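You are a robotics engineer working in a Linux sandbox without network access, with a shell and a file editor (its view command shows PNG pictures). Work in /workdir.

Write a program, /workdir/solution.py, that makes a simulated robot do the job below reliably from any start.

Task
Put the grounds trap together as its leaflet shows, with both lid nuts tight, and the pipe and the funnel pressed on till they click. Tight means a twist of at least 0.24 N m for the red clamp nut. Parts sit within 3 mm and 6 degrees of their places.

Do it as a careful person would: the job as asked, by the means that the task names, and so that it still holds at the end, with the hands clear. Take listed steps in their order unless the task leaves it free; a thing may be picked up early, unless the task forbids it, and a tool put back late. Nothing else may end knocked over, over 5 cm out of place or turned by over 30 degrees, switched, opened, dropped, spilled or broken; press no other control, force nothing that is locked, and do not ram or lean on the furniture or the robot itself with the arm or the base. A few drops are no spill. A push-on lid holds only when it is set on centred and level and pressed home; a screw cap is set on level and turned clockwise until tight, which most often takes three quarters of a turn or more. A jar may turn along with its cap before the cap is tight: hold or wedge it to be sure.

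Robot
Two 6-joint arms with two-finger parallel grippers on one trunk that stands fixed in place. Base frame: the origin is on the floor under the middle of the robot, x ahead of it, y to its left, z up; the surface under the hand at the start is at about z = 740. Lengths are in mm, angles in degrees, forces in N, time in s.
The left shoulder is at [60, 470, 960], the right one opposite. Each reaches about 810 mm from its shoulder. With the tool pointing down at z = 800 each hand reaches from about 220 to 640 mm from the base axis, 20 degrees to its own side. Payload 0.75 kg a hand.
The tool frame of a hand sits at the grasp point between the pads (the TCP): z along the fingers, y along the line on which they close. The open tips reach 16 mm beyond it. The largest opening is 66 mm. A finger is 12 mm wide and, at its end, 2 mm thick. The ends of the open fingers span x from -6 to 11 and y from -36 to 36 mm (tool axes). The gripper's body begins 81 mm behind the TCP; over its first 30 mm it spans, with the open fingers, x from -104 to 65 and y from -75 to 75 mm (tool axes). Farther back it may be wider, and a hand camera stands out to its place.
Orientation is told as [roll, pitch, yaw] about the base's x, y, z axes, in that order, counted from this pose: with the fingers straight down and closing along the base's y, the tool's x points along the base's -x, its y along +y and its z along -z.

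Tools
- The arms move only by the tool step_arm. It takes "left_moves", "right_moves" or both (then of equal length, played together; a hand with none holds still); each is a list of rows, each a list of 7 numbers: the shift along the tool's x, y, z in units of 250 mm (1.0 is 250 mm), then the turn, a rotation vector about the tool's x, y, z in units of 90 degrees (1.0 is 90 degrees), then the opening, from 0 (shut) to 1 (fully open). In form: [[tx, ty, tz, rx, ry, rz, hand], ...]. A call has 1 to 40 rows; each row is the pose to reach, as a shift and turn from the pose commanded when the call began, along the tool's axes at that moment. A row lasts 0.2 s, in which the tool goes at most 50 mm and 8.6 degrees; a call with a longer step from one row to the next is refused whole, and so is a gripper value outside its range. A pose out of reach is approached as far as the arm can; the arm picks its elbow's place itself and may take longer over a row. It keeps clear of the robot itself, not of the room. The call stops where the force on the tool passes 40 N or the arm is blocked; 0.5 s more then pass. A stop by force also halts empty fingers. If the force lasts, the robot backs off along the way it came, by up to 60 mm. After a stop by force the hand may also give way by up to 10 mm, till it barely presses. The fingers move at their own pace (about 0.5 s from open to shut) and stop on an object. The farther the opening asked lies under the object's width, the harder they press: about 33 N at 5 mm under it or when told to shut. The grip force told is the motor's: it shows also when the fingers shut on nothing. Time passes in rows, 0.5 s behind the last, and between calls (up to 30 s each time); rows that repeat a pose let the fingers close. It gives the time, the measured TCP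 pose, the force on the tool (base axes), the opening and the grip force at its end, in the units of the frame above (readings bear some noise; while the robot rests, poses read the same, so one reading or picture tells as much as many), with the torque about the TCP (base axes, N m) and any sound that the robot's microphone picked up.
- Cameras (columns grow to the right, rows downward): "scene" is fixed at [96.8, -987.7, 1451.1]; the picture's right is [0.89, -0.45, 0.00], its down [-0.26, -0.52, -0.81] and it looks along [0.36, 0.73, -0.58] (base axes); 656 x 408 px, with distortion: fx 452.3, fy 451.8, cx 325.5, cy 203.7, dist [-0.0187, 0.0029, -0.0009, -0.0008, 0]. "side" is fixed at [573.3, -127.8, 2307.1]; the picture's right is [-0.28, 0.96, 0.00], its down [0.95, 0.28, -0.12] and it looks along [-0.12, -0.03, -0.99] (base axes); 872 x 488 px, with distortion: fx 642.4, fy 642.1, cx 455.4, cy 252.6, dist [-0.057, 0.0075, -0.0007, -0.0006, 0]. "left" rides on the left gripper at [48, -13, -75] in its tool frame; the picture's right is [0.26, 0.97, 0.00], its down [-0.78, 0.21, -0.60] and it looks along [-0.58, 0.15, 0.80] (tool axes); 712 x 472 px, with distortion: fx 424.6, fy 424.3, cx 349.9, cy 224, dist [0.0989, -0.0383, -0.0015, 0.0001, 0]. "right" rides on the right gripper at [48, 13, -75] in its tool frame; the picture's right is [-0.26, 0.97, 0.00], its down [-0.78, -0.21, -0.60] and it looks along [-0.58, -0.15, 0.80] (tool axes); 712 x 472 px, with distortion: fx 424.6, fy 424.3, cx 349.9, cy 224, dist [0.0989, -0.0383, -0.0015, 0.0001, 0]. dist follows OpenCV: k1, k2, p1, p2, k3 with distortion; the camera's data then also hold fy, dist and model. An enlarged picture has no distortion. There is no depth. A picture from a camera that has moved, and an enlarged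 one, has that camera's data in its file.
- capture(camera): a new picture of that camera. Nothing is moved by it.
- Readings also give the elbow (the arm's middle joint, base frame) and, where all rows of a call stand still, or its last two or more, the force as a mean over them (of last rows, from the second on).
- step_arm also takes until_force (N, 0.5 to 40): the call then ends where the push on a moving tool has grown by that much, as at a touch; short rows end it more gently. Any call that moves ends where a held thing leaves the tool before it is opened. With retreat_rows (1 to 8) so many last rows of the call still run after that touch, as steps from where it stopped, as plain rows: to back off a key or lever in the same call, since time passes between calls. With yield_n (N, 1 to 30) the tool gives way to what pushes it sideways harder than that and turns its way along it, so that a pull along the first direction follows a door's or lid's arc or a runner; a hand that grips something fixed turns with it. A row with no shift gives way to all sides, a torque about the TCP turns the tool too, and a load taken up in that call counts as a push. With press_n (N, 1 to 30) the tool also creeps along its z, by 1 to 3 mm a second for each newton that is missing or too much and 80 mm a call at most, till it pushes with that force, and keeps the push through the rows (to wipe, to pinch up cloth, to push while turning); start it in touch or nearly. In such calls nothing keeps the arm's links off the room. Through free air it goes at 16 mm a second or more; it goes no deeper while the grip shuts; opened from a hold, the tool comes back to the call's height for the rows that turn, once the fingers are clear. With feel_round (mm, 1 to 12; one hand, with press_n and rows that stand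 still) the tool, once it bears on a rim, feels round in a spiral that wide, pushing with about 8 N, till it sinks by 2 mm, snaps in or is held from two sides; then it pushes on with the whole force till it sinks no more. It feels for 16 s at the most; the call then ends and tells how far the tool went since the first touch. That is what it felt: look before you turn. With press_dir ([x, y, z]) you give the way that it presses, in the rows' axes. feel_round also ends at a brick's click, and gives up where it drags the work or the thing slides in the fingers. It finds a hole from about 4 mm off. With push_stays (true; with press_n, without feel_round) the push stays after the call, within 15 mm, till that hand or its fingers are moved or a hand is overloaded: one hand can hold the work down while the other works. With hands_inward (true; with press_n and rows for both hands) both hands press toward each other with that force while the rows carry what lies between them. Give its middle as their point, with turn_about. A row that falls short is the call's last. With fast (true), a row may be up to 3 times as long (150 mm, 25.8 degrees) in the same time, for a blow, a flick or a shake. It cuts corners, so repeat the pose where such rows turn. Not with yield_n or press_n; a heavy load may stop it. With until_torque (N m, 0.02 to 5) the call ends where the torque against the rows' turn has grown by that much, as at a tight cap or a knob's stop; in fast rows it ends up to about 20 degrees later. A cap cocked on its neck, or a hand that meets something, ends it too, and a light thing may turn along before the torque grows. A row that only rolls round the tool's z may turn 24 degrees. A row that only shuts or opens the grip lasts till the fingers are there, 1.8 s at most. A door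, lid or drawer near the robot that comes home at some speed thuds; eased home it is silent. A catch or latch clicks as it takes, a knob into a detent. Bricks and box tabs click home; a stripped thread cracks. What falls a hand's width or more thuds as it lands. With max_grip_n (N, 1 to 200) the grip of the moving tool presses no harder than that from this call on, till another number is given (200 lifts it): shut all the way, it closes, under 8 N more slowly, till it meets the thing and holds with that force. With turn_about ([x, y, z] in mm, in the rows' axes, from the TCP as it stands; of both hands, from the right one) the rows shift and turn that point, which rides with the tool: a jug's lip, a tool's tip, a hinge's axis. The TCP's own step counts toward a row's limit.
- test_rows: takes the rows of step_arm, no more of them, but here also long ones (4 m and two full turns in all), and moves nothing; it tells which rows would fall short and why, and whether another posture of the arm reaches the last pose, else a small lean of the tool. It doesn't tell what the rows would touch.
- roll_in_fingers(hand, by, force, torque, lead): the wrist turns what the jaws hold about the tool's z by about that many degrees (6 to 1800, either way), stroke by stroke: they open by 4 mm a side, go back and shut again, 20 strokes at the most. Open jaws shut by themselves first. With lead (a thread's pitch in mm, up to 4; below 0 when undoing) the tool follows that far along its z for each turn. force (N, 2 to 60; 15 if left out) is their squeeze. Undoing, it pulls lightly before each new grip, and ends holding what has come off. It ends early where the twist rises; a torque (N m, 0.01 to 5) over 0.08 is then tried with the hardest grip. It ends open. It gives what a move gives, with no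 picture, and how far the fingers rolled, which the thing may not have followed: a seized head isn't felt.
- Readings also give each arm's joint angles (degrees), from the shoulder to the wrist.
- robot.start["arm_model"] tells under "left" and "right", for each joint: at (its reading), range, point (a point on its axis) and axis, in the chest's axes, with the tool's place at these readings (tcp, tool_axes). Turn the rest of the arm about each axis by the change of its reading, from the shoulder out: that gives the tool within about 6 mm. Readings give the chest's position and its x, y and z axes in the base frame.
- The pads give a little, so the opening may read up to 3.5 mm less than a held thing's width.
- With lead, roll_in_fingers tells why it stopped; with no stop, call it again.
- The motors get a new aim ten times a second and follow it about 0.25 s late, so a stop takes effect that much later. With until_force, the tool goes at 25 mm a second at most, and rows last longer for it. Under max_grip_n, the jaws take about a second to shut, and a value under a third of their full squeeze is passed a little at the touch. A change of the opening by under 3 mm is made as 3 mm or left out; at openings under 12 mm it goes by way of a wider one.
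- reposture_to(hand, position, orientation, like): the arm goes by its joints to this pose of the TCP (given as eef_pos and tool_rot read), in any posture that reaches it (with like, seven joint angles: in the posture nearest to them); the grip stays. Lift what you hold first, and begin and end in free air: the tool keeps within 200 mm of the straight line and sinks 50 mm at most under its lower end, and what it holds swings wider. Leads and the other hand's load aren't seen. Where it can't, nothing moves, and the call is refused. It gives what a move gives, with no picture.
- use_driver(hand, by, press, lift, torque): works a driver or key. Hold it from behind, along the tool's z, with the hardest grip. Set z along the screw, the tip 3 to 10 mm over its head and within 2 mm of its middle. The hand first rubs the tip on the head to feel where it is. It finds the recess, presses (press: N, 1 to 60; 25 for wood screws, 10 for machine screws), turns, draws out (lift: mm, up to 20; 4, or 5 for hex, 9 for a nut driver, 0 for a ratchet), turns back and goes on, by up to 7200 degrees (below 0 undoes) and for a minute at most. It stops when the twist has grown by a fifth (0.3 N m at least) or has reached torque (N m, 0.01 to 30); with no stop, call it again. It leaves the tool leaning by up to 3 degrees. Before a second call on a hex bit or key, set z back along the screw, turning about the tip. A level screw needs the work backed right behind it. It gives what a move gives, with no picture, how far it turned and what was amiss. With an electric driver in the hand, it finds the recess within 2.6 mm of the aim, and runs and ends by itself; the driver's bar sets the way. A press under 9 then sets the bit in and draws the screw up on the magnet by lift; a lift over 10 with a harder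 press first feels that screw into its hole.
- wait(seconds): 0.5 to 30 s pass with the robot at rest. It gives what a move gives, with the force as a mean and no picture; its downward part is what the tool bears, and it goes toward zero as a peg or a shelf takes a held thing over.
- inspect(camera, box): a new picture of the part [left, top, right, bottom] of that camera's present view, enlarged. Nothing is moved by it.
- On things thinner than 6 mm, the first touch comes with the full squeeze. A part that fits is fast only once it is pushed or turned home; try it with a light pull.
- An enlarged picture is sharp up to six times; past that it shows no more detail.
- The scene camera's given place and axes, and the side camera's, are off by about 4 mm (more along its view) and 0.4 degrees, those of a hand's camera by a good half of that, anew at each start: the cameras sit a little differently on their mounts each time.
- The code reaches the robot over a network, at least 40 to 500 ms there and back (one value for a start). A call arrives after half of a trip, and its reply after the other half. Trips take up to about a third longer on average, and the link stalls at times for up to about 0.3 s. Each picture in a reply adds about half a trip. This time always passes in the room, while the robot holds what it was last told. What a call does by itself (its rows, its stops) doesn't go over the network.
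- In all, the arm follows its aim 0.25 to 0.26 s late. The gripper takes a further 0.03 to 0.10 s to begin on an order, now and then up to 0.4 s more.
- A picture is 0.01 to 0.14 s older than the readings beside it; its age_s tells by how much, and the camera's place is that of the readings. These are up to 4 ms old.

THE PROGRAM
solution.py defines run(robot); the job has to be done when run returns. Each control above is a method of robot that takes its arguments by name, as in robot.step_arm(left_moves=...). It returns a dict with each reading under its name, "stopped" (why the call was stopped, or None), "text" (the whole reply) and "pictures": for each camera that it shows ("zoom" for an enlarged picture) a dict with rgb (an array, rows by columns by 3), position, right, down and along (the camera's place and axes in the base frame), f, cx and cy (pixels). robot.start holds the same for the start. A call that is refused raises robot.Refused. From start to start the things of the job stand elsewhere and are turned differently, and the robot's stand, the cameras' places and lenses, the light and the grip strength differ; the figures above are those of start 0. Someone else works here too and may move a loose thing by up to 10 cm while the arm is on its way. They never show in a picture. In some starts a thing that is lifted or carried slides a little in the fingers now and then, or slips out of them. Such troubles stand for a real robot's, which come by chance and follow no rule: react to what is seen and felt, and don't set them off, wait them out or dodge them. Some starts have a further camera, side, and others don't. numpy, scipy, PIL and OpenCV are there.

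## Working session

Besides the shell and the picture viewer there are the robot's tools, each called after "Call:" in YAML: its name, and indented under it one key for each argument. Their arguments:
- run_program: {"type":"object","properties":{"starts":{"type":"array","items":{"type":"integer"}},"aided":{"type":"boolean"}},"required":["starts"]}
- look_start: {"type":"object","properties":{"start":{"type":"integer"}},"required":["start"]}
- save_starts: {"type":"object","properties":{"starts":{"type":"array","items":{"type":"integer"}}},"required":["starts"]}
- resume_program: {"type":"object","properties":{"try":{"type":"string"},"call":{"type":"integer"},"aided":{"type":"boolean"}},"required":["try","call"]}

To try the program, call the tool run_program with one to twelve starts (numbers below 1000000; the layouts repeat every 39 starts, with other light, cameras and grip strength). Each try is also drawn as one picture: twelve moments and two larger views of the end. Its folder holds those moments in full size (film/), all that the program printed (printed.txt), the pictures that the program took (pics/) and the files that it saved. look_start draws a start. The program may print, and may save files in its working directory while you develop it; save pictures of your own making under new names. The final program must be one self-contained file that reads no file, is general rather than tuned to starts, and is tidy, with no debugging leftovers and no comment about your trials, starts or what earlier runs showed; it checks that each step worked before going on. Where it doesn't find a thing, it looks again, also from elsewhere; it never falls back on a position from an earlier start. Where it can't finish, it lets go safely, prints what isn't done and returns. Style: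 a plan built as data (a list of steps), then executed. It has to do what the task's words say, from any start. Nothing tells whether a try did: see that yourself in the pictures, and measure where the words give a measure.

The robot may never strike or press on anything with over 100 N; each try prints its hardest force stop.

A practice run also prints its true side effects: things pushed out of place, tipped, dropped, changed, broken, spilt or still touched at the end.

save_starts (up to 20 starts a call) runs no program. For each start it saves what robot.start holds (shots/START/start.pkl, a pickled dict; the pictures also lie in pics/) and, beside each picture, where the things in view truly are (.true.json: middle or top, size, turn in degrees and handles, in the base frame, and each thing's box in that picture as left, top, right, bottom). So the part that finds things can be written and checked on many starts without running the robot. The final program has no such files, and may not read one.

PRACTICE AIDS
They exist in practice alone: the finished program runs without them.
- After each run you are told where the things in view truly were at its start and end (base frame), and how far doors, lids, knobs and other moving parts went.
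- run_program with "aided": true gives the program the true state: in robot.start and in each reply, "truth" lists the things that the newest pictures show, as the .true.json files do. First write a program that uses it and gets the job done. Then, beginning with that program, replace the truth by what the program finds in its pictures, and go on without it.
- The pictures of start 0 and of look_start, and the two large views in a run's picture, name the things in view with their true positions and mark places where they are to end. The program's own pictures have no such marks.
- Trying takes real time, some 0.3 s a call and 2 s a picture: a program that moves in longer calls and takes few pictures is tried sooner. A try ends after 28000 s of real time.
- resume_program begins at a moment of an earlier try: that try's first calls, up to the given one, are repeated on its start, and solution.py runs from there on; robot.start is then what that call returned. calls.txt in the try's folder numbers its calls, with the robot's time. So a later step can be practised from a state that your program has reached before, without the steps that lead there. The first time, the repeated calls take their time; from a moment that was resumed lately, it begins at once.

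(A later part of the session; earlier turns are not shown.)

```bash
cd /workdir && cat src/k_tank.py
```

```text
# ----------------------------------------------------------------------------------------------
# Sliding the tank to where the hands reach all its seats; it is too heavy to lift
# ----------------------------------------------------------------------------------------------

NUDGE = np.array([0.6, 0.6, 0, 0, 0, 0.15])  # how far a part may have shifted on the bench unnoticed
SLIDE_FORCE, SLIDE_RADIUS, WALL_GRIP, STROKE = 11.0, 119.0, 112.0, 3.0
WALLS = ([((x, side * 84, WALL_GRIP), 0) for side in (-1, 1) for x in (-105, -75, -45, 17, 80, 105)]
         + [((side * 139, y, WALL_GRIP), 90) for side in (-1, 1) for y in (-42, 42)])


def passable(cell, poses):
    """Whether the tank stays on the bench, off what can't be moved aside, and short of the leaflet."""
    stays = cell.fixtures[:2] + cell.hemmed + [part for part in cell.known() if 'baffle' in part.name and not part.holder]
    outlines = [apply(body.T, corners_of(body.low, body.high)[[0, 2, 6, 4, 0]]) for body in stays]
    points = np.vstack([np.linspace(a, b, int(norm(a - b) / 22) + 2) for line in outlines for a, b in zip(line, line[1:])])
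    poses = np.concatenate([cell.tank.T[None], poses])
    feet = placed(poses, corners_of((-140, -85, 0), (140, 85, 0))[::2])
    depths = apply(inv(cell.bench), feet)[..., 0]
    near, far = depths.min(1), depths.max(1)
    good = (near > min(near[0] - 1, BENCH[0][0])) & (far < max(far[0] + 5, 125)) & cell.on_bench(feet, -40).all(1)
    good[0] = True
    room = room_for_tank(poses[good], points[(points[:, 0] > 170) & (np.abs(points[:, 1]) < 600)]).min(1)
    good[good] = room >= min(room[0] - 1, 14)
    return good[1:]


def in_the_way(cell, poses):
    """How much there is to be moved aside, or stays hemmed in, with the tank at each of the poses."""
    costs = np.zeros(len(poses))
    for part in loose_parts(cell):
        room = room_for_tank(poses, apply(part.T, part.points)).min(1)
        costs += np.maximum(110 - room, 0) if part in cell.hemmed else (room < MARGIN) * (3 + (norm(part.high) / 40) ** 2)
    return costs


def job_costs(cell, poses):
    """How hard the rest of the job is with the tank at each of the poses."""
    costs, left = np.zeros(len(poses)), [part for part in cell.known() if part is not cell.tank and not part.fitted]
    for part in sorted(left, key=lambda part: ('baffle' not in part.name, len(part.turns))):
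        live = np.isfinite(costs)
        now = np.minimum(rough_costs(cell, part, [part.T])[0], np.inf if 'baffle' in part.name else REGRIP + norm(part.high) / 3)
        costs[live] += (now + fitting_costs(cell, part, poses[live])).min((1, 2))
    costs[np.isfinite(costs)] += in_the_way(cell, poses[np.isfinite(costs)])
    return costs


class Chart:
    """The cost of the job with the tank at the poses of a grid on the bench: if it stays there, and at best."""

    FIRST, STEPS, SHAPE = np.array([-230, -520, 0]), np.array([15, 20, 10]), (28, 30, 36)

    def __init__(self, cell):
        self.bench, places = cell.bench, self.FIRST + np.indices(self.SHAPE).reshape(3, -1).T * self.STEPS
        poses = np.array(spins(self.SHAPE[2]) * (self.SHAPE[0] * self.SHAPE[1]))
        poses[:, :2, 3] = places[:, :2]
        poses = cell.bench @ poses
        free, stay, toll = passable(cell, poses), np.full(len(poses), np.inf), np.full(len(poses), np.inf)
        stay[free], toll[free] = job_costs(cell, poses[free]), 0.4 + in_the_way(cell, poses[free]) / 15
        self.poses, self.stay, toll = poses.reshape(*self.SHAPE, 4, 4), stay.reshape(self.SHAPE), toll.reshape(self.SHAPE)
        self.moves = np.indices((3, 3, 3)).reshape(3, -1).T - 1
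        self.best, before = self.stay, None
        while not np.array_equal(self.best, before):
            before, padded = self.best, np.pad(self.best, ((1, 1), (1, 1), (0, 0)), constant_values=np.inf)
            for move in self.moves[self.moves.any(1)]:
                self.best = np.minimum(self.best, np.roll(padded, move, (0, 1, 2))[1:-1, 1:-1] + toll * norm(move))

    def _index(self, T):
        local = inv(self.bench) @ T
        return (np.r_[local[:2, 3], yaw_of(local) % 360] - self.FIRST) / self.STEPS

    def prospects(self, poses):
        """The best that can be had from each pose."""
        index, known = np.array([self._index(T) for T in poses]).T, np.isfinite(self.best)
        weight, total = (map_coordinates(layer, index, order=1, mode='grid-wrap')
                         for layer in (known.astype(float), np.where(known, self.best, 0)))
        return np.where(weight > 0.02, total / np.maximum(weight, 0.02) + 1 - weight, np.inf)

    def way_on(self, T):
        """The poses by which the tank would best go on from T."""
        index, way = np.rint(self._index(T)).astype(int), []
        while not way or self.best[tuple(index)] < self.stay[tuple(index)]:
            near = (index + self.moves) % self.SHAPE
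            index = near[self.best[tuple(near.T)].argmin()]
            way.append(self.poses[tuple(index)])
        return way


def strokes(cell, chart):
    """Pulls and pushes on the walls, best first: the cost after each, the point, the wall's turn, the force, the way."""
    here, options = cell.tank.T, []
    for (point, yaw), side, angle in itertools.product(WALLS, (-90, 90), range(-45, 46, 15)):
        force = rot(Z * (yaw + side + angle))[:, 0]
        spin = np.cross(point, force)[2] / SLIDE_RADIUS ** 2
        share = 5 / norm(force + spin * np.cross(Z, point))
        way = np.array(list(itertools.accumulate([here] + [flat(*force * share, np.degrees(spin * share))] * 30, np.matmul)))
        clear = int(np.cumprod(passable(cell, way)).sum())
        options += [(abs(angle) / 90, point, yaw, force, way[:count]) for count in range(4, clear + 1, 3)]
    ends = np.array([option[-1][-1] for option in options] + [here])
    costs = np.minimum(job_costs(cell, ends), chart.prospects(ends) + STROKE)
    return sorted([(cost + slant, *rest) for cost, (slant, *rest) in zip(costs, options)], key=lambda option: option[0])


def next_stroke(cell, chart, worst):
    """The best stroke that a hand can make, unless it leaves worst to do: the arm, its grip, the force, the way."""
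    opening = cell.tank.drag_opening
    for cost, point, yaw, force, way in strokes(cell, chart):
        if cost >= worst:
            break
        grips = pose(point) @ np.array(grips_at(0, (0, -15, 15, -28, 28), (yaw, yaw + 180)))
        costs = [tool_costs(cell, arm, opening, way[0] @ grips, LIFT, cell.solids()) + reach_costs(arm, way[-1] @ grips, LIFT)
                 for arm in cell.arms.values()]
        side, grip = np.unravel_index(np.argmin(costs), np.shape(costs))
        arm = list(cell.arms.values())[side]
        if costs[side][grip] < 30 and room_costs(cell, arm, opening, way[::3] @ grips[grip], cell.solids(cell.tank)).max() < 5:
            return arm, grips[grip], force * SLIDE_FORCE, way
    return None


def clear_way(cell, way):
    """Move the parts that lie in the tank's way, or couldn't be fitted from where they are once it has gone it."""
    for part in sorted(loose_parts(cell), key=lambda part: -norm(part.high)) * 5:
        goal, slid = fitting_costs(cell, part, way[-1:])[0], Ghost(cell.tank.shape, way[-1])
        later = grip_costs(cell, part, part.T, solids=cell.solids(part, cell.tank) + [slid]).min(2)
        if room_for_tank(way, apply(part.T, part.points)).min() < MARGIN or (later + goal).min() > 35:
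            move_on(cell, part, goal, way)


def slide(cell, part, arm, grip, force, way):
    """Grip a part, draw it along a way on the bench with a force (in its own axes), and see where it has got to."""
    cell.park(arm.other)
    arm.asked = OPEN
    cell.travel(arm, arm.joints_for(backed(part.T @ grip, STANDOFF))[0])
    cell.beliefs.loosen(part, NUDGE)
    if part not in cell.look([arm.name], [part]):
        raise Missing(part)
    way = part.T @ inv(way[0]) @ way
    arm.asked = part.drag_opening
    arm.move(backed(way[0] @ grip, 38), tolerance=2.5)
    arm.move(way[0] @ grip, step=8, tolerance=2.5)
    arm.grip(0)
    ramp = np.minimum(np.arange(1, len(way) + 1) / 3, 1)
    arm.follow(arm.joints_for(way @ grip)[0], free=False, forces=way[:, :3, :3] @ force * ramp[:, None])
    dbg('slid', part.name, arm.name, grip[:3, 3], force, len(way), 'miss', np.r_[gap(way[-1] @ grip, arm.tool())], 'F', arm.force, arm.opening)
    arm.ease()
    arm.grip(part.drag_opening)
    part.rest(shifted(way[-1], gap(way[-1] @ grip, arm.tool())[0] * (1, 1, 0)), 5 + len(way) / 4, 2 + len(way) / 6)
    draw_back(arm)
    cell.watch(arm, [part])
    if part not in cell.look([arm.name], [part]):
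        raise Missing(part)


def draw_near(cell, part):
    """Drag a part that can't be lifted where it lies to where it can."""
    moves = np.array(list(itertools.product(range(-180, 181, 30), range(-180, 181, 30), range(-60, 61, 20))))
    ends = np.array([shifted(turned(part.T, Z * yaw), (x, y, 0)) for x, y, yaw in moves])
    costs = rough_costs(cell, part, ends).min((1, 2)) + np.linalg.norm(moves * (1, 1, 2), axis=1) / 60
    solids, grips = cell.solids(part), np.array(part.drags)
    for end in ends[costs.argsort()[:np.isfinite(costs).sum()]]:
        way = np.array([between(part.T, end, share) for share in np.linspace(0, 1, 25)])
        if cell.on_bench(end[:3, 3], 70) and cell.clearance(placed(way, part.points), solids, table=False).min() > 12:
            for arm in cell.arms.values():
                effort = sum(tool_costs(cell, arm, part.drag_opening, T @ grips, 0, solids) for T in way[::8])
                if np.isfinite(effort.min()) and np.isfinite(grip_costs(cell, part, end).min()):
                    return slide(cell, part, arm, grips[effort.argmin()], np.zeros(3), way)
    return None


def bring_tank(cell):
    for part in hemmed_parts(cell):
        if len(part.drags):
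            draw_near(cell, part)
    for count in range(10):
        cell.hemmed = hemmed_parts(cell)
        pair_nuts(cell, cell.tank.T)
        chart, cost = Chart(cell), job_costs(cell, cell.tank.T[None])[0]
        stroke = next_stroke(cell, chart, cost - STROKE - count)
        dbg('chart', cell.tank.T[:2, 3], '%.0f stay %.1f best %.1f' % (yaw_of(cell.tank.T), cost, chart.prospects([cell.tank.T])[0]),
            'goal', chart.way_on(cell.tank.T)[-1][:2, 3], '%.0f' % yaw_of(chart.way_on(cell.tank.T)[-1]), stroke and (stroke[-1][-1][:2, 3], '%.0f' % yaw_of(stroke[-1][-1])))
        if stroke is None:
            break
        way = stroke[-1]
        if job_costs(cell, way[-1:])[0] > chart.prospects(way[-1:])[0] + STROKE:
            way = np.array([*way, *chart.way_on(way[-1])])
        pair_nuts(cell, way[-1])
        clear_way(cell, way)
        for part in loose_parts(cell):
            if room_for_tank(stroke[-1], apply(part.T, part.points)).min() < 5:
                raise Trouble(f'the {part.name} lies in the way of the tank')
        slide(cell, cell.tank, *stroke)
    if np.isinf(job_costs(cell, cell.tank.T[None])[0]):
        raise Trouble('the tank cannot be brought within reach')
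```

```bash
cd /workdir && cat src/m_steps.py
```

```text
# ----------------------------------------------------------------------------------------------
# The steps of the job
# ----------------------------------------------------------------------------------------------

SLIP = np.array([1.5, 0.1, 1.5, 0.2, 2.0, 0.2])  # how far a part may have slid in the fingers
SNUG, TIGHT = 0.15, 0.35  # twists on a nut, N m


def find_tank(cell):
    for arm in cell.arms.values():
        cell.park(arm)
    search(cell, [cell.tank], doubt=30)


def calibrate(cell):
    """Learn each arm's errors by viewing the tank from postures that differ as much as they can."""
    tank = cell.tank
    for arm in cell.arms.values():
        cell.park(arm.other)
        options = cell.vantages(arm, tank.centre(), (300, 370), (45, 60, 75))
        options = [q for q in options if abs(q[3]) < 60 and arm.tool(q)[2, 3] > TABLE + 200]
        visited, views = [arm.parked], 0
        while views < 3:
            if len(visited) > 7 or not options:
                raise Missing(tank)
            visited.append(max(options, key=lambda q: min(norm((q - at) * (2, 2, 2, 1, 1, 0.5)) for at in visited)))
            cell.travel(arm, visited[-1])
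            views += tank in cell.look([arm.name], [tank])


def find_parts(cell):
    search(cell, [part for part in cell.parts.values() if not part.known])


def approach(cell, arm):
    """Carry the part in a hand over its seat; gives the tool's pose for any height of the part above it."""
    part = arm.held
    ways = [seat @ turn for seat in part.seats for turn in part.turns]
    poses = np.array([cell.seat(part, way) for way in ways]) @ inv(part.value)
    costs = tool_costs(cell, arm, part.opening, poses, part.entry + 15, cell.solids())
    if np.isinf(costs.min()):
        raise Trouble(f'the {part.name} cannot be fitted in this grip')
    if 'nut' in part.name:
        costs += np.abs(arm.joints_for(poses)[0][:, 5] + ROLL_RANGE - 25)
    part.way = ways[costs.argmin()]

    def at(height):
        return shifted(cell.seat(part, part.way), Z * height) @ inv(part.value)
    cell.travel(arm, arm.joints_for(at(max(part.entry, RIM - part.seats[0][2, 3]) + 22))[0])
    return at


def bases(cell):
    """The parts that tell where the seats are."""
    return [cell.tank] + [cell.lid] * cell.lid.fitted


def look_at_seat(cell, part, margin):
    """Look at a part and its seat with both hands' cameras; gives the parts that were found."""
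    part.refresh()
    around = np.vstack([part.corners(), part.corners(cell.seat(part, part.way))])
    return cell.look(cell.arms, bases(cell) + [part], np.vstack([around - margin, around + margin]))


def line_up(cell, arm, at, anew):
    """Bring the part in a hand just over its seat, watched by both hands' cameras."""
    part, seated = arm.held, arm.joints_for(at(0))[0]
    sweep = [seated + np.eye(6)[5] * roll for roll in (range(0, 360, 60) if 'nut' in part.name else [0])]
    watch = partial(cell.watch, arm.other, [part, bases(cell)[-1]], sweep)
    arm.move(at(part.entry + 8), step=12)
    watch(anew)
    cell.beliefs.loosen(part, SLIP * (1 + anew))
    cell.beliefs.loosen(cell.tank, NUDGE * (1 + anew))
    looks = 0
    for _ in range(6):
        part.refresh()
        before, found = at(part.entry), look_at_seat(cell, part, 20)
        seen = part in found and (part.round or arm.other.name in found[part])
        if not seen:
            cell.beliefs.loosen(part, 2.5 * SLIP)
        if not found.keys() & bases(cell):
            cell.beliefs.loosen(cell.tank, 8 * NUDGE)
        if not seen or len(found) == 1:
            watch(True)
            continue
        looks, change = looks + 1, np.abs(apply(before - at(part.entry), part.feet())).max()
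        shift, turn = gap(at(part.entry + 5), arm.tool())
        dbg('lined up', 'change %.1f' % change, 'miss', shift, turn, 'doubt', cell.beliefs.doubt(part, bases(cell)[-1], part.T[:3, 3]).round(2).tolist())
        if norm(shift[:2]) > 2.5 or abs(shift[2]) > 2.5 or norm(turn) > 1:
            arm.move(at(part.entry + 5), step=5)
        if looks > 1 and change < 1:
            return
    if not found.keys() & bases(cell):
        raise Missing(cell.tank)
    raise Trouble(f'the {part.name} could not be seen over its seat')


def height_over(arm, at):
    return gap(at(0), arm.tool())[0][2]


def lower(arm, at):
    """Lower the part in a hand till it bears on something; gives its height above its seat."""
    part = arm.held
    entered = arm.aim(at(part.entry - 1), part.feet())
    first = list(arm.q + np.outer(np.arange(1, 7) / 4, entered - arm.q))
    dbg('aimed', np.r_[gap(at(part.entry - 1), arm.tool(entered))])
    for height, step in ((part.entry - 16, 1.5), (7, 5)) if part.entry > 30 else ():
        if arm.feel(at(height), step, 10, first) or height_over(arm, at) > height + 4:
            return height_over(arm, at)
        first = []
    if part.name == 'basket':
        arm.move(at(5))
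        arm.aim(at(0), part.feet())
    arm.feel(at(-4), 1.3, 8, first)
    return height_over(arm, at)


def settles(cell, arm, at):
    """Lower the part in a hand, feeling round if it bears on a rim; tells whether it has come to its seat."""
    part, arm.sounds = arm.held, ''
    height, slack = lower(arm, at), 6 if part.round else 3.5
    dbg('lowered', part.name, np.r_[gap(at(0), arm.tool())], 'F', arm.force, tru(cell, part))
    if height > slack and part.entry < 30:
        arm.feel_round(10)
        dbg('felt', part.name, np.r_[gap(at(0), arm.tool())], 'F', arm.force, txt(arm), tru(cell, part))
    return height_over(arm, at) < slack


def on_stud(cell, part):
    """Whether the nut in a hand is seen to be over the end of its stud; None if it isn't seen."""
    cell.beliefs.loosen(part, SLIP)
    if part not in look_at_seat(cell, part, 20):
        return None
    off = gap(cell.seat(part, part.way), part.T)[0]
    dbg('nut seen', off)
    return bool(off[2] < part.entry - 2.3 and norm(off[:2]) < 3)


def catches(cell, arm, at):
    """Set the nut in a hand on its stud and give it a first turn; tells whether it has caught the thread."""
    part = arm.held
    lower(arm, at)
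    dbg('lowered', part.name, np.r_[gap(at(0), arm.tool())], 'F', arm.force, tru(cell, part))
    if not on_stud(cell, part):
        arm.feel_round(10)
        dbg('felt', part.name, np.r_[gap(at(0), arm.tool())], 'F', arm.force, txt(arm), tru(cell, part))
        arm.resync()
        if on_stud(cell, part) is False:
            return False
    start, jammed = arm.q[5], arm.roll(ROLL_RANGE, press_n=4, until_torque=SNUG)
    dbg('first turn', '%.0f %.0f' % (start, arm.q[5]), arm.tool()[:3, 3] - at(0)[:3, 3], 'F', arm.force, arm.torque.round(2).tolist(), txt(arm), tru(cell, part))
    if jammed:
        arm.roll(max(start - 20, -ROLL_RANGE))
    return not jammed


def seat_part(cell, part, goes_in):
    """Fetch a part and offer it to its seat till it goes in; gives the arm that still holds it."""
    arm = holder_of(cell, part) or fetch(cell, part)
    checkpoint(cell, 'holding ' + part.name)
    at = approach(cell, arm)
    for tries in range(5):
        line_up(cell, arm, at, tries > 0)
        if goes_in(cell, arm, at):
            return arm
        arm.ease()
        arm.follow(arm.path_to(shifted(arm.tool(), Z * (part.entry + 18 - height_over(arm, at))), 5), free=False)
        arm.resync()
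    raise Trouble(f'the {part.name} does not go into its place')


def expect_seated(cell, part, slack=1.0):
    """Believe a part to be in its seat, give or take the play that it has there."""
    play, lean = 2.5 if part.name == 'basket' else 1, 1.5 if 'baffle' in part.name else 0.3
    seat = inv(cell.tank.locate()[0]) @ cell.seat(part, part.way)
    part.put(seat, slack * np.array([play, play, 0.5, lean, lean, play / 2]), cell.tank, part.middle)


def seen_in_seat(cell, arm, part):
    """Look for a part at its seat, if need be from elsewhere and with more leeway."""
    arm.grip(OPEN)
    for tries in range(4):
        expect_seated(cell, part, 1 if tries < 2 else 5)
        if tries:
            cell.watch((arm, arm.other)[tries % 2], [part], anew=True)
        if part in look_at_seat(cell, part, 40):
            return True
    return False


def confirm(cell, arm, part):
    """Make sure by eye that a part sits in its place."""
    if not seen_in_seat(cell, arm, part):
        raise Missing(part, 'is not in its place')
    seat = cell.seat(part, part.way)
    off, turn = part.centre() - apply(seat, part.middle), gap(seat, part.T)[1]
    dbg('confirm', part.name, inv(seat)[:3, :3] @ off, turn, tru(cell, part))
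    if norm(off[:2]) > (2.2 if part.name == 'basket' else 4) or off[2] > 2.2 or norm(turn[:2] if part.round else turn) > 4:
        raise Trouble(f'the {part.name} sits {norm(off):.1f} mm off its place')
    part.fitted = True


def set_in(cell, part):
    """Set a part into its place, where its own weight holds it."""
    arm = seat_part(cell, part, settles)
    release(arm)
    expect_seated(cell, part)
    draw_back(arm)
    confirm(cell, arm, part)


def press_with_tips(arm, part):
    """Set both fingertips into the mouth of a part and push it down."""
    draw_back(arm, 45)
    arm.grip(part.width - 17)
    part.refresh()
    above = arm.tool()
    mouth = part.centre() + Z * part.middle[2]
    goal = pose(mouth, above[:3, :3]) @ pose((-9, 0, -15))
    arm.move(shifted(goal, Z * 5), tolerance=1)
    arm.feel(shifted(goal, -Z * 16), 1.5, 7)
    dbg('tips', np.r_[gap(goal, arm.tool())], arm.force, arm.opening)
    snapped = arm.push(32, 12)
    dbg('pushed', snapped, np.r_[gap(goal, arm.tool())], arm.force, arm.opening)
    arm.grip(part.width - 24)
    return snapped


def press_on(cell, part):
    """Press a part onto its spigot till it snaps; the pipe is turned end for end if it doesn't."""
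    arm = seat_part(cell, part, settles)
    snapped = arm.push(22, 10)
    dbg('pushed in grip', snapped, tru(cell, part))
    release(arm)
    expect_seated(cell, part)
    snapped = snapped or press_with_tips(arm, part)
    draw_back(arm)
    dbg('pressed', snapped, tru(cell, part))
    if not snapped:
        if part.name == 'standpipe':
            part.seats = [pose((SPIGOT_X, 0, SPIGOT_FOOT)) @ part.stands[int(part.way[2, 2] > 0)]]
        raise Trouble(f'the {part.name} did not click')
    part.fitted = True


def straddle(cell, arm, part, across=0.0):
    """Set the open fingers round a nut on its stud, so far across the pads, with the wrist rolled all the way back."""
    q = arm.joints_for(cell.seat(part, part.way) @ part.grips[0] @ pose(-2 * Z))[0]
    q[5], arm.asked = -ROLL_RANGE, part.opening
    goal = arm.tool(q) @ pose(-X * across)
    if not arm.in_step:
        arm.grip(part.opening)
        arm.resync()
    if norm(gap(goal, arm.tool())[0]) > 20:
        cell.park(arm.other)
        cell.travel(arm, arm.joints_for(backed(goal, STANDOFF))[0])
        arm.move(backed(goal, 30), tolerance=2.5)
    arm.roll(-ROLL_RANGE, max_grip_n=200)
    shift, turn = gap(goal, arm.tool())
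    if norm(shift * (1, 1, 0.7)) > 2.2 or norm(turn[:2]) > 1.5:
        arm.move(goal, step=8, tolerance=1.2)
    dbg('straddle', shift, turn, np.r_[gap(goal, arm.tool())])


def wind(cell, arm, part):
    """Run a nut down its stud in a light grip, then tighten it slowly in a firm one; tells whether it got tight."""
    snug = False
    for _ in range(14):
        straddle(cell, arm, part, 2 * snug)
        arm.asked = 0
        if snug:
            stopped = arm.roll(arm.q[5] + 45, 1.2, max_grip_n=200, until_torque=TIGHT)
        else:
            stopped = arm.roll(ROLL_RANGE, max_grip_n=9, until_torque=SNUG)
        dbg('stroke', 't%.0f' % arm.reply['time'], '%.0f' % arm.q[5], arm.opening, 'F', arm.force, arm.torque.round(2).tolist(), txt(arm), tru(cell, part))
        if arm.opening < part.width - 7:
            raise Missing(part, 'is not on its stud')
        twisted = 'torque' in str(stopped)
        if snug and twisted:
            return True
        snug = twisted
    return False


def screw_on(cell, part):
    if part.holder is cell.tank:
        arm = list(cell.arms.values())[seat_costs(cell, part).min(1).argmin()]
    else:
        pair_nuts(cell, cell.tank.T)
        arm = seat_part(cell, part, catches)
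        release(arm)
        expect_seated(cell, part)
        checkpoint(cell, 'nut on stud')
    tight = wind(cell, arm, part)
    arm.grip(part.opening)
    draw_back(arm)
    if not tight:
        raise Trouble(f'the {part.name} does not come tight')
    confirm(cell, arm, part)


def withdraw(cell):
    for arm in cell.arms.values():
        cell.park(arm)


PLAN = [
    ('find the tank', find_tank, None),
    ('calibrate the arms', calibrate, None),
    ('find the parts', find_parts, None),
    ('bring the tank within reach', bring_tank, None),
    ('press the standpipe on', press_on, 'standpipe'),
    ('slide the white baffle in', set_in, 'white baffle'),
    ('slide the orange baffle in', set_in, 'orange baffle'),
    ('set the basket in', set_in, 'basket'),
    ('put the lid on', set_in, 'lid'),
    ('tighten the first nut', screw_on, 'first nut'),
    ('tighten the second nut', screw_on, 'second nut'),
    ('press the funnel on', press_on, 'funnel'),
    ('take the hands away', withdraw, None),
]


def free_hands(cell):
    """Take the empty hands out of whatever they are in."""
    for arm in cell.arms.values():
        if not arm.held:
            if arm.asked == 0:
                arm.grip(arm.opening + 16)
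            if cell.hand_clearance(arm, arm.tool(), OPEN, cell.solids()) < 10:
                draw_back(arm)
        arm.resync()


def put_back(cell):
    for arm in cell.arms.values():
        if arm.held:
            put_down(cell, arm, arm.held.taken_from)


def find_again(cell, part):
    """Find a part that has gone missing: in its seat if it was last over the tank, else on the bench."""
    tank, last = cell.tank, part.centre()
    arm = min(cell.arms.values(), key=lambda arm: norm(arm.tool()[:3, 3] - last))
    if part is tank or room_for_tank(tank.T[None], last[None]) > 0 or not seen_in_seat(cell, arm, part):
        search(cell, [part], np.r_[last[:2], TABLE], 30 if cell.bench is None else 8)


def recover(cell, trouble, tries):
    """Prepare for another try; if troubles go on, put down what is held and look the bench over."""
    free_hands(cell)
    if isinstance(trouble, Missing):
        find_again(cell, trouble.part)
    if cell.bench is not None:
        if tries == 3:
            put_back(cell)
            search(cell, loose_parts(cell))
        find_parts(cell)
        if np.isinf(job_costs(cell, cell.tank.T[None])[0]) or (tries > 1 and hemmed_parts(cell)):
            put_back(cell)
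            bring_tank(cell)


def carry_out(cell, step, part):
    """Do one step, trying again after troubles; tells whether it got done."""
    trouble = None
    for tries in range(6):
        try:
            if trouble:
                recover(cell, trouble, tries)
            step(cell, *[cell.parts[part]] if part else [])
            return True
        except TROUBLES as problem:
            trouble = problem
            print(problem)
            dbg('TROUBLE', repr(problem), '' if isinstance(problem, Trouble) else _tb.format_exc())
    return False


def let_go(cell):
    """Put down what is held, and take the hands away, as far as that can be done."""
    for action in (free_hands, put_back, free_hands, withdraw):
        with contextlib.suppress(*TROUBLES):
            action(cell)


def run(robot):
    cell = Cell(robot)
    for index, (_, step, part) in enumerate(PLAN):
        if not carry_out(cell, step, part):
            let_go(cell)
            print('Not done:', '; '.join(title for title, _, _ in PLAN[index:]))
            return
    print('The grounds trap is put together.')
```

```bash
cd /workdir && cat src/j_hand.py src/i_find.py
```

```text
# ----------------------------------------------------------------------------------------------
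# Picking and placing; a hold is an arm with one of a part's grips, and costs say how awkward it is
# ----------------------------------------------------------------------------------------------

STANDOFF, LIFT, MARGIN, REGRIP = 65.0, 40.0, 18.0, 8.0


def backed(T, distance):
    """A tool pose, or many, drawn back along the fingers."""
    return T @ pose(-Z * distance)


def reach_costs(arm, poses, lift):
    """How awkward each tool pose is to reach, to back off from and to lift from; infinite where it can't be."""
    costs, upright = np.full(poses.shape[:-2], np.inf), poses[..., 2, 2] < -0.38
    some = poses[upright]
    spare = arm.joints_for(np.array([some, backed(some, STANDOFF), pose(Z * lift) @ some]))[1].min(0)
    lean = np.degrees(np.arccos(np.minimum(-some[:, 2, 2], 1)))
    costs[upright] = np.where(spare > 0, lean / 10 + 8 / (1 + np.abs(spare) / 8), np.inf)
    return costs


def room_costs(cell, arm, opening, poses, solids):
    """How cramped the hand is at each tool pose, and on its way there."""
    room = np.min([cell.hand_clearance(arm, backed(poses, back), opening, solids, table=False) for back in (0, 30)], axis=0)
    room = room.reshape(poses.shape[:-2])
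    lowest = poses[..., 2, 3] + (poses[..., 2, :3] @ arm.hand_points(opening).T).min(-1)
    return np.where((room < 2) | (lowest < TABLE - 2), np.inf, 40 / np.maximum(room, 2) + np.maximum(TABLE + 3 - lowest, 0))


def tool_costs(cell, arm, opening, poses, lift, solids):
    costs = reach_costs(arm, poses, lift)
    good = np.isfinite(costs)
    if good.any():
        costs[good] += room_costs(cell, arm, opening, poses[good], solids)
    return costs


def grip_costs(cell, part, T, lift=LIFT, solids=None):
    """The cost of each arm, grip and turn for a part at pose T."""
    poses = T @ part.turns[None] @ part.grips[:, None]
    solids = cell.solids(part) if solids is None else solids
    return np.array([tool_costs(cell, arm, part.opening, poses, lift, solids) for arm in cell.arms.values()])


def rough_costs(cell, part, poses, lift=LIFT, seat=None):
    """The cost of each hold for a part at each of many poses, by reach and by the room at a seat in the tank."""
    holds, costs = part.turns[None, ::len(part.turns) // 12 or 1] @ part.grips[:, None], []
    for arm in cell.arms.values():
        room = np.zeros(holds.shape[:2])
        if seat is not None:
            key = arm.name, seat.tobytes()
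            if key not in part.rooms:
                part.rooms[key] = room_costs(cell, arm, part.opening, cell.tank.T @ seat @ holds, [cell.tank])
            room = for_fitting(part, part.rooms[key].T).T
        each, good = np.full((len(poses), *room.shape), np.inf), np.isfinite(room)
        each[:, good] = reach_costs(arm, np.array(poses)[:, None] @ holds[good], lift) + room[good]
        costs.append(each.min(2))
    return np.stack(costs, 1)


def fitting_costs(cell, part, tanks):
    """The cost of each hold for fitting a part, with the tank at each of many poses."""
    return np.min([rough_costs(cell, part, tanks @ seat, part.entry + 25, seat) for seat in part.seats], axis=0)


def for_fitting(part, costs):
    """A nut can only be turned in a grip along its axis."""
    if 'nut' in part.name:
        costs[..., 1:] = np.inf
    return costs


def seat_costs(cell, part):
    """The cost of each hold for fitting a part."""
    costs = [grip_costs(cell, part, cell.seat(part, seat), part.entry + 15).min(2) for seat in part.seats]
    return for_fitting(part, np.min(costs, axis=0))


def take(cell, part, onward):
    """Pick a part up so that it can go on; onward holds the later cost of each hold. Tells whether that worked."""
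    part.refresh()
    costs = grip_costs(cell, part, part.T) + onward[..., None]
    if np.isinf(costs.min()):
        raise Trouble(f'no way to grip the {part.name}')
    side, grip, turn = np.unravel_index(costs.argmin(), costs.shape)
    arm, hold = list(cell.arms.values())[side], part.turns[turn] @ part.grips[grip]
    planned, edge_on = part.T @ hold, 'baffle' in part.name
    arm.asked = OPEN
    if edge_on:
        cell.park(arm.other)
        cell.watch(arm, [part])
    else:
        cell.travel(arm, arm.joints_for(backed(planned, STANDOFF))[0])
    if not part.holder:
        cell.beliefs.loosen(part, [2, 2, 0, 0, 0, 1])
    if part not in cell.look([arm.name], [part], part.corners() if edge_on else None):
        raise Missing(part)
    grasp = part.T @ hold
    if norm(gap(planned, grasp)[0]) > 15:
        return False
    if edge_on:
        cell.travel(arm, arm.joints_for(backed(grasp, STANDOFF))[0])
    arm.asked = part.opening
    arm.move(backed(grasp, 32), tolerance=2.5)
    arm.move(grasp, step=8, tolerance=1.2)
    arm.grip(0)
    dbg('grasp', part.name, arm.name, grip, turn, 'miss', np.r_[gap(grasp, arm.tool())], 'open', arm.opening, 'cost %.1f' % costs.min())
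    if abs(arm.opening + 1 - part.width) > 4:
        arm.grip(part.opening)
        arm.move(backed(grasp, STANDOFF))
        raise Missing(part)
    off = inv(arm.tool()) @ grasp
    in_hand = pose(off[:3, 3] * (1, 0, 1), rot(Y * rotvec(off)[1])) @ inv(part.grips[grip])
    rise = LIFT + (part.entry if part.holder else 0)
    part.taken_from = part.taken_from if part.holder else part.T
    part.put(in_hand, [0.8, 0.4, 0.8, 0.6, 1.2, 0.6], holder=arm, pivot=part.grips[grip][:3, 3])
    arm.held = part
    arm.move(shifted(arm.tool(), Z * rise), step=8)
    return True


def draw_back(arm, distance=STANDOFF):
    arm.follow(arm.path_to(backed(arm.tool(), distance), 8), free=False)
    arm.resync()


def release(arm):
    arm.ease()
    arm.held.refresh()
    arm.grip(arm.held.opening)
    arm.held = None


def put_down(cell, arm, T):
    """Set the part in a hand down at T or a turn of it."""
    part = arm.held
    poses, hover = T @ part.turns @ inv(part.value), 28 if 'baffle' in part.name else 10
    goal = poses[tool_costs(cell, arm, part.opening, poses, LIFT, cell.solids()).argmin()]
    cell.travel(arm, arm.joints_for(shifted(goal, Z * LIFT))[0])
    arm.move(shifted(goal, Z * hover), step=10, tolerance=2.5)
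    touched = arm.feel(shifted(goal, -Z * 2), 1.5, 8)
    dbg('put down', touched, np.r_[gap(goal, arm.tool())], 'F', arm.force)
    placed = goal @ part.value
    release(arm)
    part.rest(shifted(placed, (part.T - placed)[:3, 3] * (1, 1, 0)), 2)
    draw_back(arm)


def room_for_tank(poses, points):
    """The distance of each point from the tank, as a filled box with its lugs, at each of the poses."""
    x, y = np.abs((points[:, :2] - poses[:, None, :2, 3]) @ poses[:, :2, :2]).transpose(2, 0, 1)
    return np.minimum(*(np.hypot(np.maximum(x - length, 0), np.maximum(y - width, 0)) for length, width in ((140, 85), (172, 18))))


def free_spots(cell, part, way):
    """Poses in which a part could rest on the table, and how far each is from a way of the tank."""
    step = 25 if norm(part.high) < 60 else 35
    places = np.array([(x, y, TABLE) for x in range(225, 640, step) for y in range(-640, 720, step)], float)
    layings = part.layings(45 if part.high[0] < 100 else 20)
    spots = np.array([shifted(laying, place) for place in places[cell.on_bench(places)] for laying in layings])
    spots = spots[cell.on_bench(placed(spots, part.points), 12).all(1)]
    spots = spots[cell.clearance(placed(spots, part.points), cell.solids(part), table=False) > 20]
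    room = np.full(len(spots), np.inf)
    for T in way:
        clear = room > MARGIN
        gaps = room_for_tank(T[None], placed(spots[clear], part.points).reshape(-1, 3))
        room[clear] = np.minimum(room[clear], gaps.reshape(-1, len(part.points)).min(1))
    return spots, room


def regripped(goal, costs):
    """What each hold costs on to goal, if the part may be set down and gripped anew at spots with these costs."""
    for _ in range(3 * bool(len(costs))):
        goal = np.minimum(goal, (costs + (costs + goal).min((1, 2), keepdims=True)).min(0) + REGRIP)
    return goal


def stopover(cell, part, now, goal, way=()):
    """The spot on the table that is next on the best way from the holds of now to those of goal, and its costs.

    If the tank is to slide along a way, the part has to rest once where it is clear of that.
    """
    slid = [Ghost(cell.tank.shape, T) for T in way[-1:]]
    spots, room = free_spots(cell, part, way)
    clear = room > MARGIN + 6
    far = (np.linalg.norm(spots[:, :3, 3] - part.T[:3, 3], axis=1) / 200 + np.clip(7 - room / 12, 0, 5))[:, None, None]
    costs, checked = rough_costs(cell, part, spots) + 3.5, set()
    for _ in range(200 if clear.any() else 0):
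        rest = (costs + regripped(goal, costs[clear])).min((1, 2))
        aside = (costs + rest[:, None, None])[clear].min(0) + REGRIP
        rest = np.where(clear, rest, (costs + regripped(aside, costs)).min((1, 2)))
        totals = (now + costs + far).min((1, 2)) + rest
        best = totals.argmin()
        if np.isinf(totals[best]):
            break
        if best in checked:
            return spots[best], costs[best]
        costs[best] = grip_costs(cell, part, spots[best], solids=cell.solids(part) + slid * int(clear[best])).min(2)
        checked.add(best)
    return None


def pair_nuts(cell, tank):
    """Give each nut the stud on its own side, with the tank at a pose."""
    one, other = cell.parts['first nut'], cell.parts['second nut']
    sides = (one.centre() - other.centre())[1] * (tank @ (one.seats[0] - other.seats[0]))[1, 3]
    if sides < 0 and not one.holder and not other.holder:
        one.seats, other.seats = other.seats, one.seats


def holder_of(cell, part):
    return next((arm for arm in cell.arms.values() if arm.held is part), None)


def move_on(cell, part, goal, way=()):
    """Take a part to its next stopover; tells whether there is one."""
    stop = stopover(cell, part, grip_costs(cell, part, part.T).min(2), goal, way)
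    dbg('stopover', part.name, part.centre(), stop and (apply(stop[0], part.middle), stop[0][:3, 2]))
    if stop and take(cell, part, stop[1]):
        put_down(cell, holder_of(cell, part), stop[0])
    return bool(stop)


def loose_parts(cell):
    return [part for part in cell.known() if part is not cell.tank and not part.holder and 'baffle' not in part.name]


def hemmed_parts(cell):
    """The loose parts that no hand could take even if the other loose ones were gone."""
    loose = loose_parts(cell)
    return [part for part in loose if np.isinf(grip_costs(cell, part, part.T, solids=cell.solids(*loose)).min())]


def make_room(cell, part):
    """Move aside a loose part that lies close to another, as if the tank were to come there; tells if there was one."""
    here = [flat(*part.centre()[:2], TABLE, 90)]
    return any(other is not part and room_for_tank(np.array(here), apply(other.T, other.points)).min() == 0
               and move_on(cell, other, seat_costs(cell, other), here)
               for other in sorted(loose_parts(cell), key=lambda other: norm(other.centre() - part.centre())))


def fetch(cell, part):
    """Get a part into a hand that can fit it, setting it down on the way as often as that takes."""
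    for _ in range(9):
        part.refresh()
        goal = seat_costs(cell, part)
        if np.isfinite(grip_costs(cell, part, part.T).min(2) + goal).any():
            if take(cell, part, goal):
                return holder_of(cell, part)
        elif part in hemmed_parts(cell) or not (move_on(cell, part, goal) or make_room(cell, part)):
            break
    raise Trouble(f'the {part.name} cannot be brought into a good grip')


# ----------------------------------------------------------------------------------------------
# Finding parts whose place isn't known
# ----------------------------------------------------------------------------------------------

class Levelled(View):
    """A view redrawn as a plan of the level at some height: what lies there keeps its shape anywhere."""

    CORNER, SIZE, GRID = np.array([140.0, -800.0]), (340, 780), 2.0

    def __init__(self, view, height):
        self.level = height
        grid = np.stack(np.meshgrid(*map(np.arange, self.SIZE)), -1) * self.GRID + self.CORNER
        pixels = view.project(np.dstack([grid, np.full(grid.shape[:2], height)]))
        rgb = cv2.remap(cv2.GaussianBlur(view.rgb, (0, 0), 0.6), pixels.astype(np.float32), None, cv2.INTER_LINEAR)
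        super().__init__({'rgb': rgb, 'f': 250, 'cx': 0, 'cy': 0}, lambda: (view.T, None))
        self.free, self.grain = view.shows(pixels).astype(np.uint8), view.grain

    def project(self, points):
        rays = points - self.eye()
        return ((self.eye() + rays * (self.level - self.eye()[2]) / rays[..., 2:])[..., :2] - self.CORNER) / self.GRID

    def shows(self, pixels):
        return np.ones(pixels.shape[:-1], bool)

    def patches(self, tint, least):
        """The middles of the patches of a colour that cover at least so many square mm."""
        seen = self.tones[self.free > 0]
        colour = self.tones[..., 1:] - np.median(seen[seen[:, 0] >= np.median(seen[:, 0])], axis=0)[1:]
        along = colour @ unit(np.array(tint))
        mask = (along > 0.45 * norm(tint)) & (along > 0.93 * np.linalg.norm(colour, axis=2)) & (self.free > 0)
        mask = cv2.morphologyEx(mask.astype(np.uint8), cv2.MORPH_CLOSE, np.ones((5, 5), np.uint8))
        _, _, stats, middles = cv2.connectedComponentsWithStats(mask)
        return middles[1:][stats[1:, cv2.CC_STAT_AREA] * self.GRID ** 2 > least] * self.GRID + self.CORNER

    def squares(self, size):
        """The middles of the squares of a grid that the view reaches into."""
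        places = np.argwhere(self.free)[::20, ::-1] * self.GRID + self.CORNER
        return np.unique(np.rint(places / size), axis=0) * size


def may_lie(cell, part, T):
    """Whether a part can rest at T: on the bench or the lid, and off the other parts."""
    points = apply(T, 0.8 * part.points + 0.2 * part.middle)
    points[:, 2] = part.corners(T)[:, 2].min() + 2
    others = [other for other in cell.known() if other.name not in (part.name, 'standpipe') and other.holder is not part]
    others += cell.fixtures[3:] + cell.fixtures[1:2] * ('baffle' not in part.name)
    if points[0, 2] > TABLE + RIM:
        borne = cell.clearance(points.mean(0, keepdims=True) - 5 * Z, [cell.lid]) < 0
    else:
        borne = cell.bench is None or cell.on_bench(points, -45).all()
    return borne and cell.clearance(points, others, table=False) > 0


def sightings(cell, view, part, floor, count=4):
    """Poses on a level floor in which the edges of a part agree best with a view."""
    radius = norm(part.high[:2])
    plan = Levelled(view, floor + (np.median(part.points[:, 2]) if radius > 50 else 20))
    if plan.free.sum() < 500:
        return []
    blur = 2 + int(radius > 50)
    places = plan.squares(150) if part.tint is None else plan.patches(part.tint, radius ** 2 / 3)
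    span, found = int((80 if part.tint is None else 0.6 * radius) / blur / plan.GRID) + 1, []
    for place, laying in itertools.product(places, part.layings(min(700 / radius, 15))):
        T = shifted(laying, (*place, floor))
        trace = Trace(plan, Ghost(part.shape, T))
        some = slice(None, None, len(trace.points) // 120 + 1)
        score = plan.sweep(trace.pixels[some], trace.normals[some], trace.lengths[some], span, blur)
        v, u = np.unravel_index(score.argmax(), score.shape)
        found.append((score[v, u], shifted(T, np.array([u - span, v - span, 0]) * blur * plan.GRID)))
    poses = []
    for _, T in sorted(found, key=lambda entry: -entry[0])[:150]:
        fresh = all(norm(apply(T, part.middle) - apply(other, part.middle)) > 12 or abs(T[:3, 2] @ other[:3, 2]) < 0.8
                    for other in poses)
        if len(poses) < count and fresh and may_lie(cell, part, T) and looks_plain(view, part, T):
            poses.append(T)
    return poses


def looks_plain(view, part, T):
    """Whether a part without a tint shows no colour at T."""
    colours = view.sample(view.tones, view.project(apply(T, 0.6 * part.points + 0.4 * part.middle)))[:, 1:]
    return part.tint is not None or np.median(np.linalg.norm(colours, axis=1)) < 0.11


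def try_poses(cell, view, part, poses, doubt):
    """Believe in that one of the poses which a view bears out best, if any does; gives its lead over the next."""
    beliefs, results = cell.beliefs, []
    start = beliefs.save()
    for T in poses:
        part.rest(T, doubt, 4)
        match = beliefs.lock(view, part, cell.screens())
        seen = Trace(view, part, cell.screens()).seen
        dbg('  try', part.name, T[:2, 3], '%.0f' % yaw_of(T), 'match %.2f seen %.0f' % (match, seen))
        if match > part.sure and seen > 4 * norm(part.high[:2]) and may_lie(cell, part, part.T):
            results.append(((match - part.sure + 0.02) * seen, beliefs.save()))
        beliefs.restore(start)
    results.sort(key=lambda entry: -entry[0])
    part.known = bool(results)
    if results:
        beliefs.restore(results[0][1])
    part.refresh()
    view.refresh()
    return results[0][0] - max([0] + [merit for merit, _ in results[1:]]) if results else 0


def spot(cell, camera, view, part, doubt):
    """Look for a part in a view, and make sure of it in an enlarged one; of a white part, from elsewhere."""
    floors = [TABLE] + [TABLE + LID_TOP] * (cell.lid.fitted and part.tint is not None)
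    if not try_poses(cell, view, part, [T for floor in floors for T in sightings(cell, view, part, floor)], doubt):
        return
    half_turn = [part.T @ flat(0, 0, 0, 180)] if len(part.turns) == 1 else []
    if not half_turn:
        if part.tint is None:
            arm = min(cell.arms.values(), key=lambda arm: norm(arm.links.shoulder - part.centre()))
            cell.park(arm.other)
            cell.watch(arm, [part], anew=True)
            camera = arm.name
        view, = cell.views([camera], part.corners())
    part.known = try_poses(cell, view, part, [part.T] + half_turn, doubt) > (12 if half_turn else 5 if part.tint else 25)


def stations(cell, near):
    """Cameras to search with, one after the other; hand cameras are brought over a part of the bench."""
    targets = [(480, -90), (480, 140), (420, 400), (420, -330), (270, 170), (270, -90), (290, 450), (600, 300), (330, -520)]
    targets = [np.array([x, y, TABLE]) for x, y in targets]
    if near is not None:
        targets = [near] + sorted(targets, key=lambda target: norm(target - near))
    for turn, elevations in enumerate(((75, 85), (50, 60))):
        for target in targets:
            for arm in sorted(cell.arms.values(), key=lambda arm: norm(arm.links.shoulder - target) * (1 - 2 * turn)):
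                options = [] if arm.held else cell.vantages(arm, target, (400, 440), elevations)
                options = [q for q in options if arm.tool(q)[2, 3] > TABLE + 220]
                if options and (cell.bench is None or cell.on_bench(target, -60)):
                    cell.park(arm.other)
                    arm.asked = OPEN
                    cell.travel(arm, min(options, key=lambda q: norm((q - arm.parked) * (1, 1, 1, 1, 1, 0.3))))
                    yield arm.name
                    break
        for arm in cell.arms.values():
            cell.park(arm)
        yield from cell.cameras


def find_rack(cell, camera):
    """The white baffle stands in the rack next to the orange one; the two give the bench's frame."""
    orange, white = cell.parts['orange baffle'], cell.parts['white baffle']
    beside = [flat(*apply(orange.T, X * side * RACK_PITCH)[:2], orange.T[2, 3], yaw_of(orange.T)) for side in (-1, 1)]
    view, = cell.views([camera], np.vstack([white.corners(T) for T in beside]))
    white.known = try_poses(cell, view, white, beside, 3) > 20
    if white.known:
        across = orange.T[:3, 0] * np.sign((orange.centre() - white.centre()) @ orange.T[:3, 0])
        cell.set_bench(flat(*white.T[:2, 3], TABLE, np.degrees(np.arctan2(-across[0], across[1]))))


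def search(cell, parts, near=None, doubt=8):
    """Look from one place after the other till all the parts are found."""
    for part in parts:
        part.known = False
    for camera in stations(cell, near) if parts else ():
        view, = cell.views([camera])
        for part in parts:
            if not part.known and part.name != 'white baffle':
                spot(cell, camera, view, part, doubt)
            elif not part.known and cell.parts['orange baffle'].known:
                find_rack(cell, camera)
        for part in parts:
            part.known = part.known and bool(may_lie(cell, part, part.T))
        if all(part.known for part in parts):
            break
    if not all(part.known for part in parts):
        raise Trouble('could not find the ' + ', the '.join(part.name for part in parts if not part.known))
```

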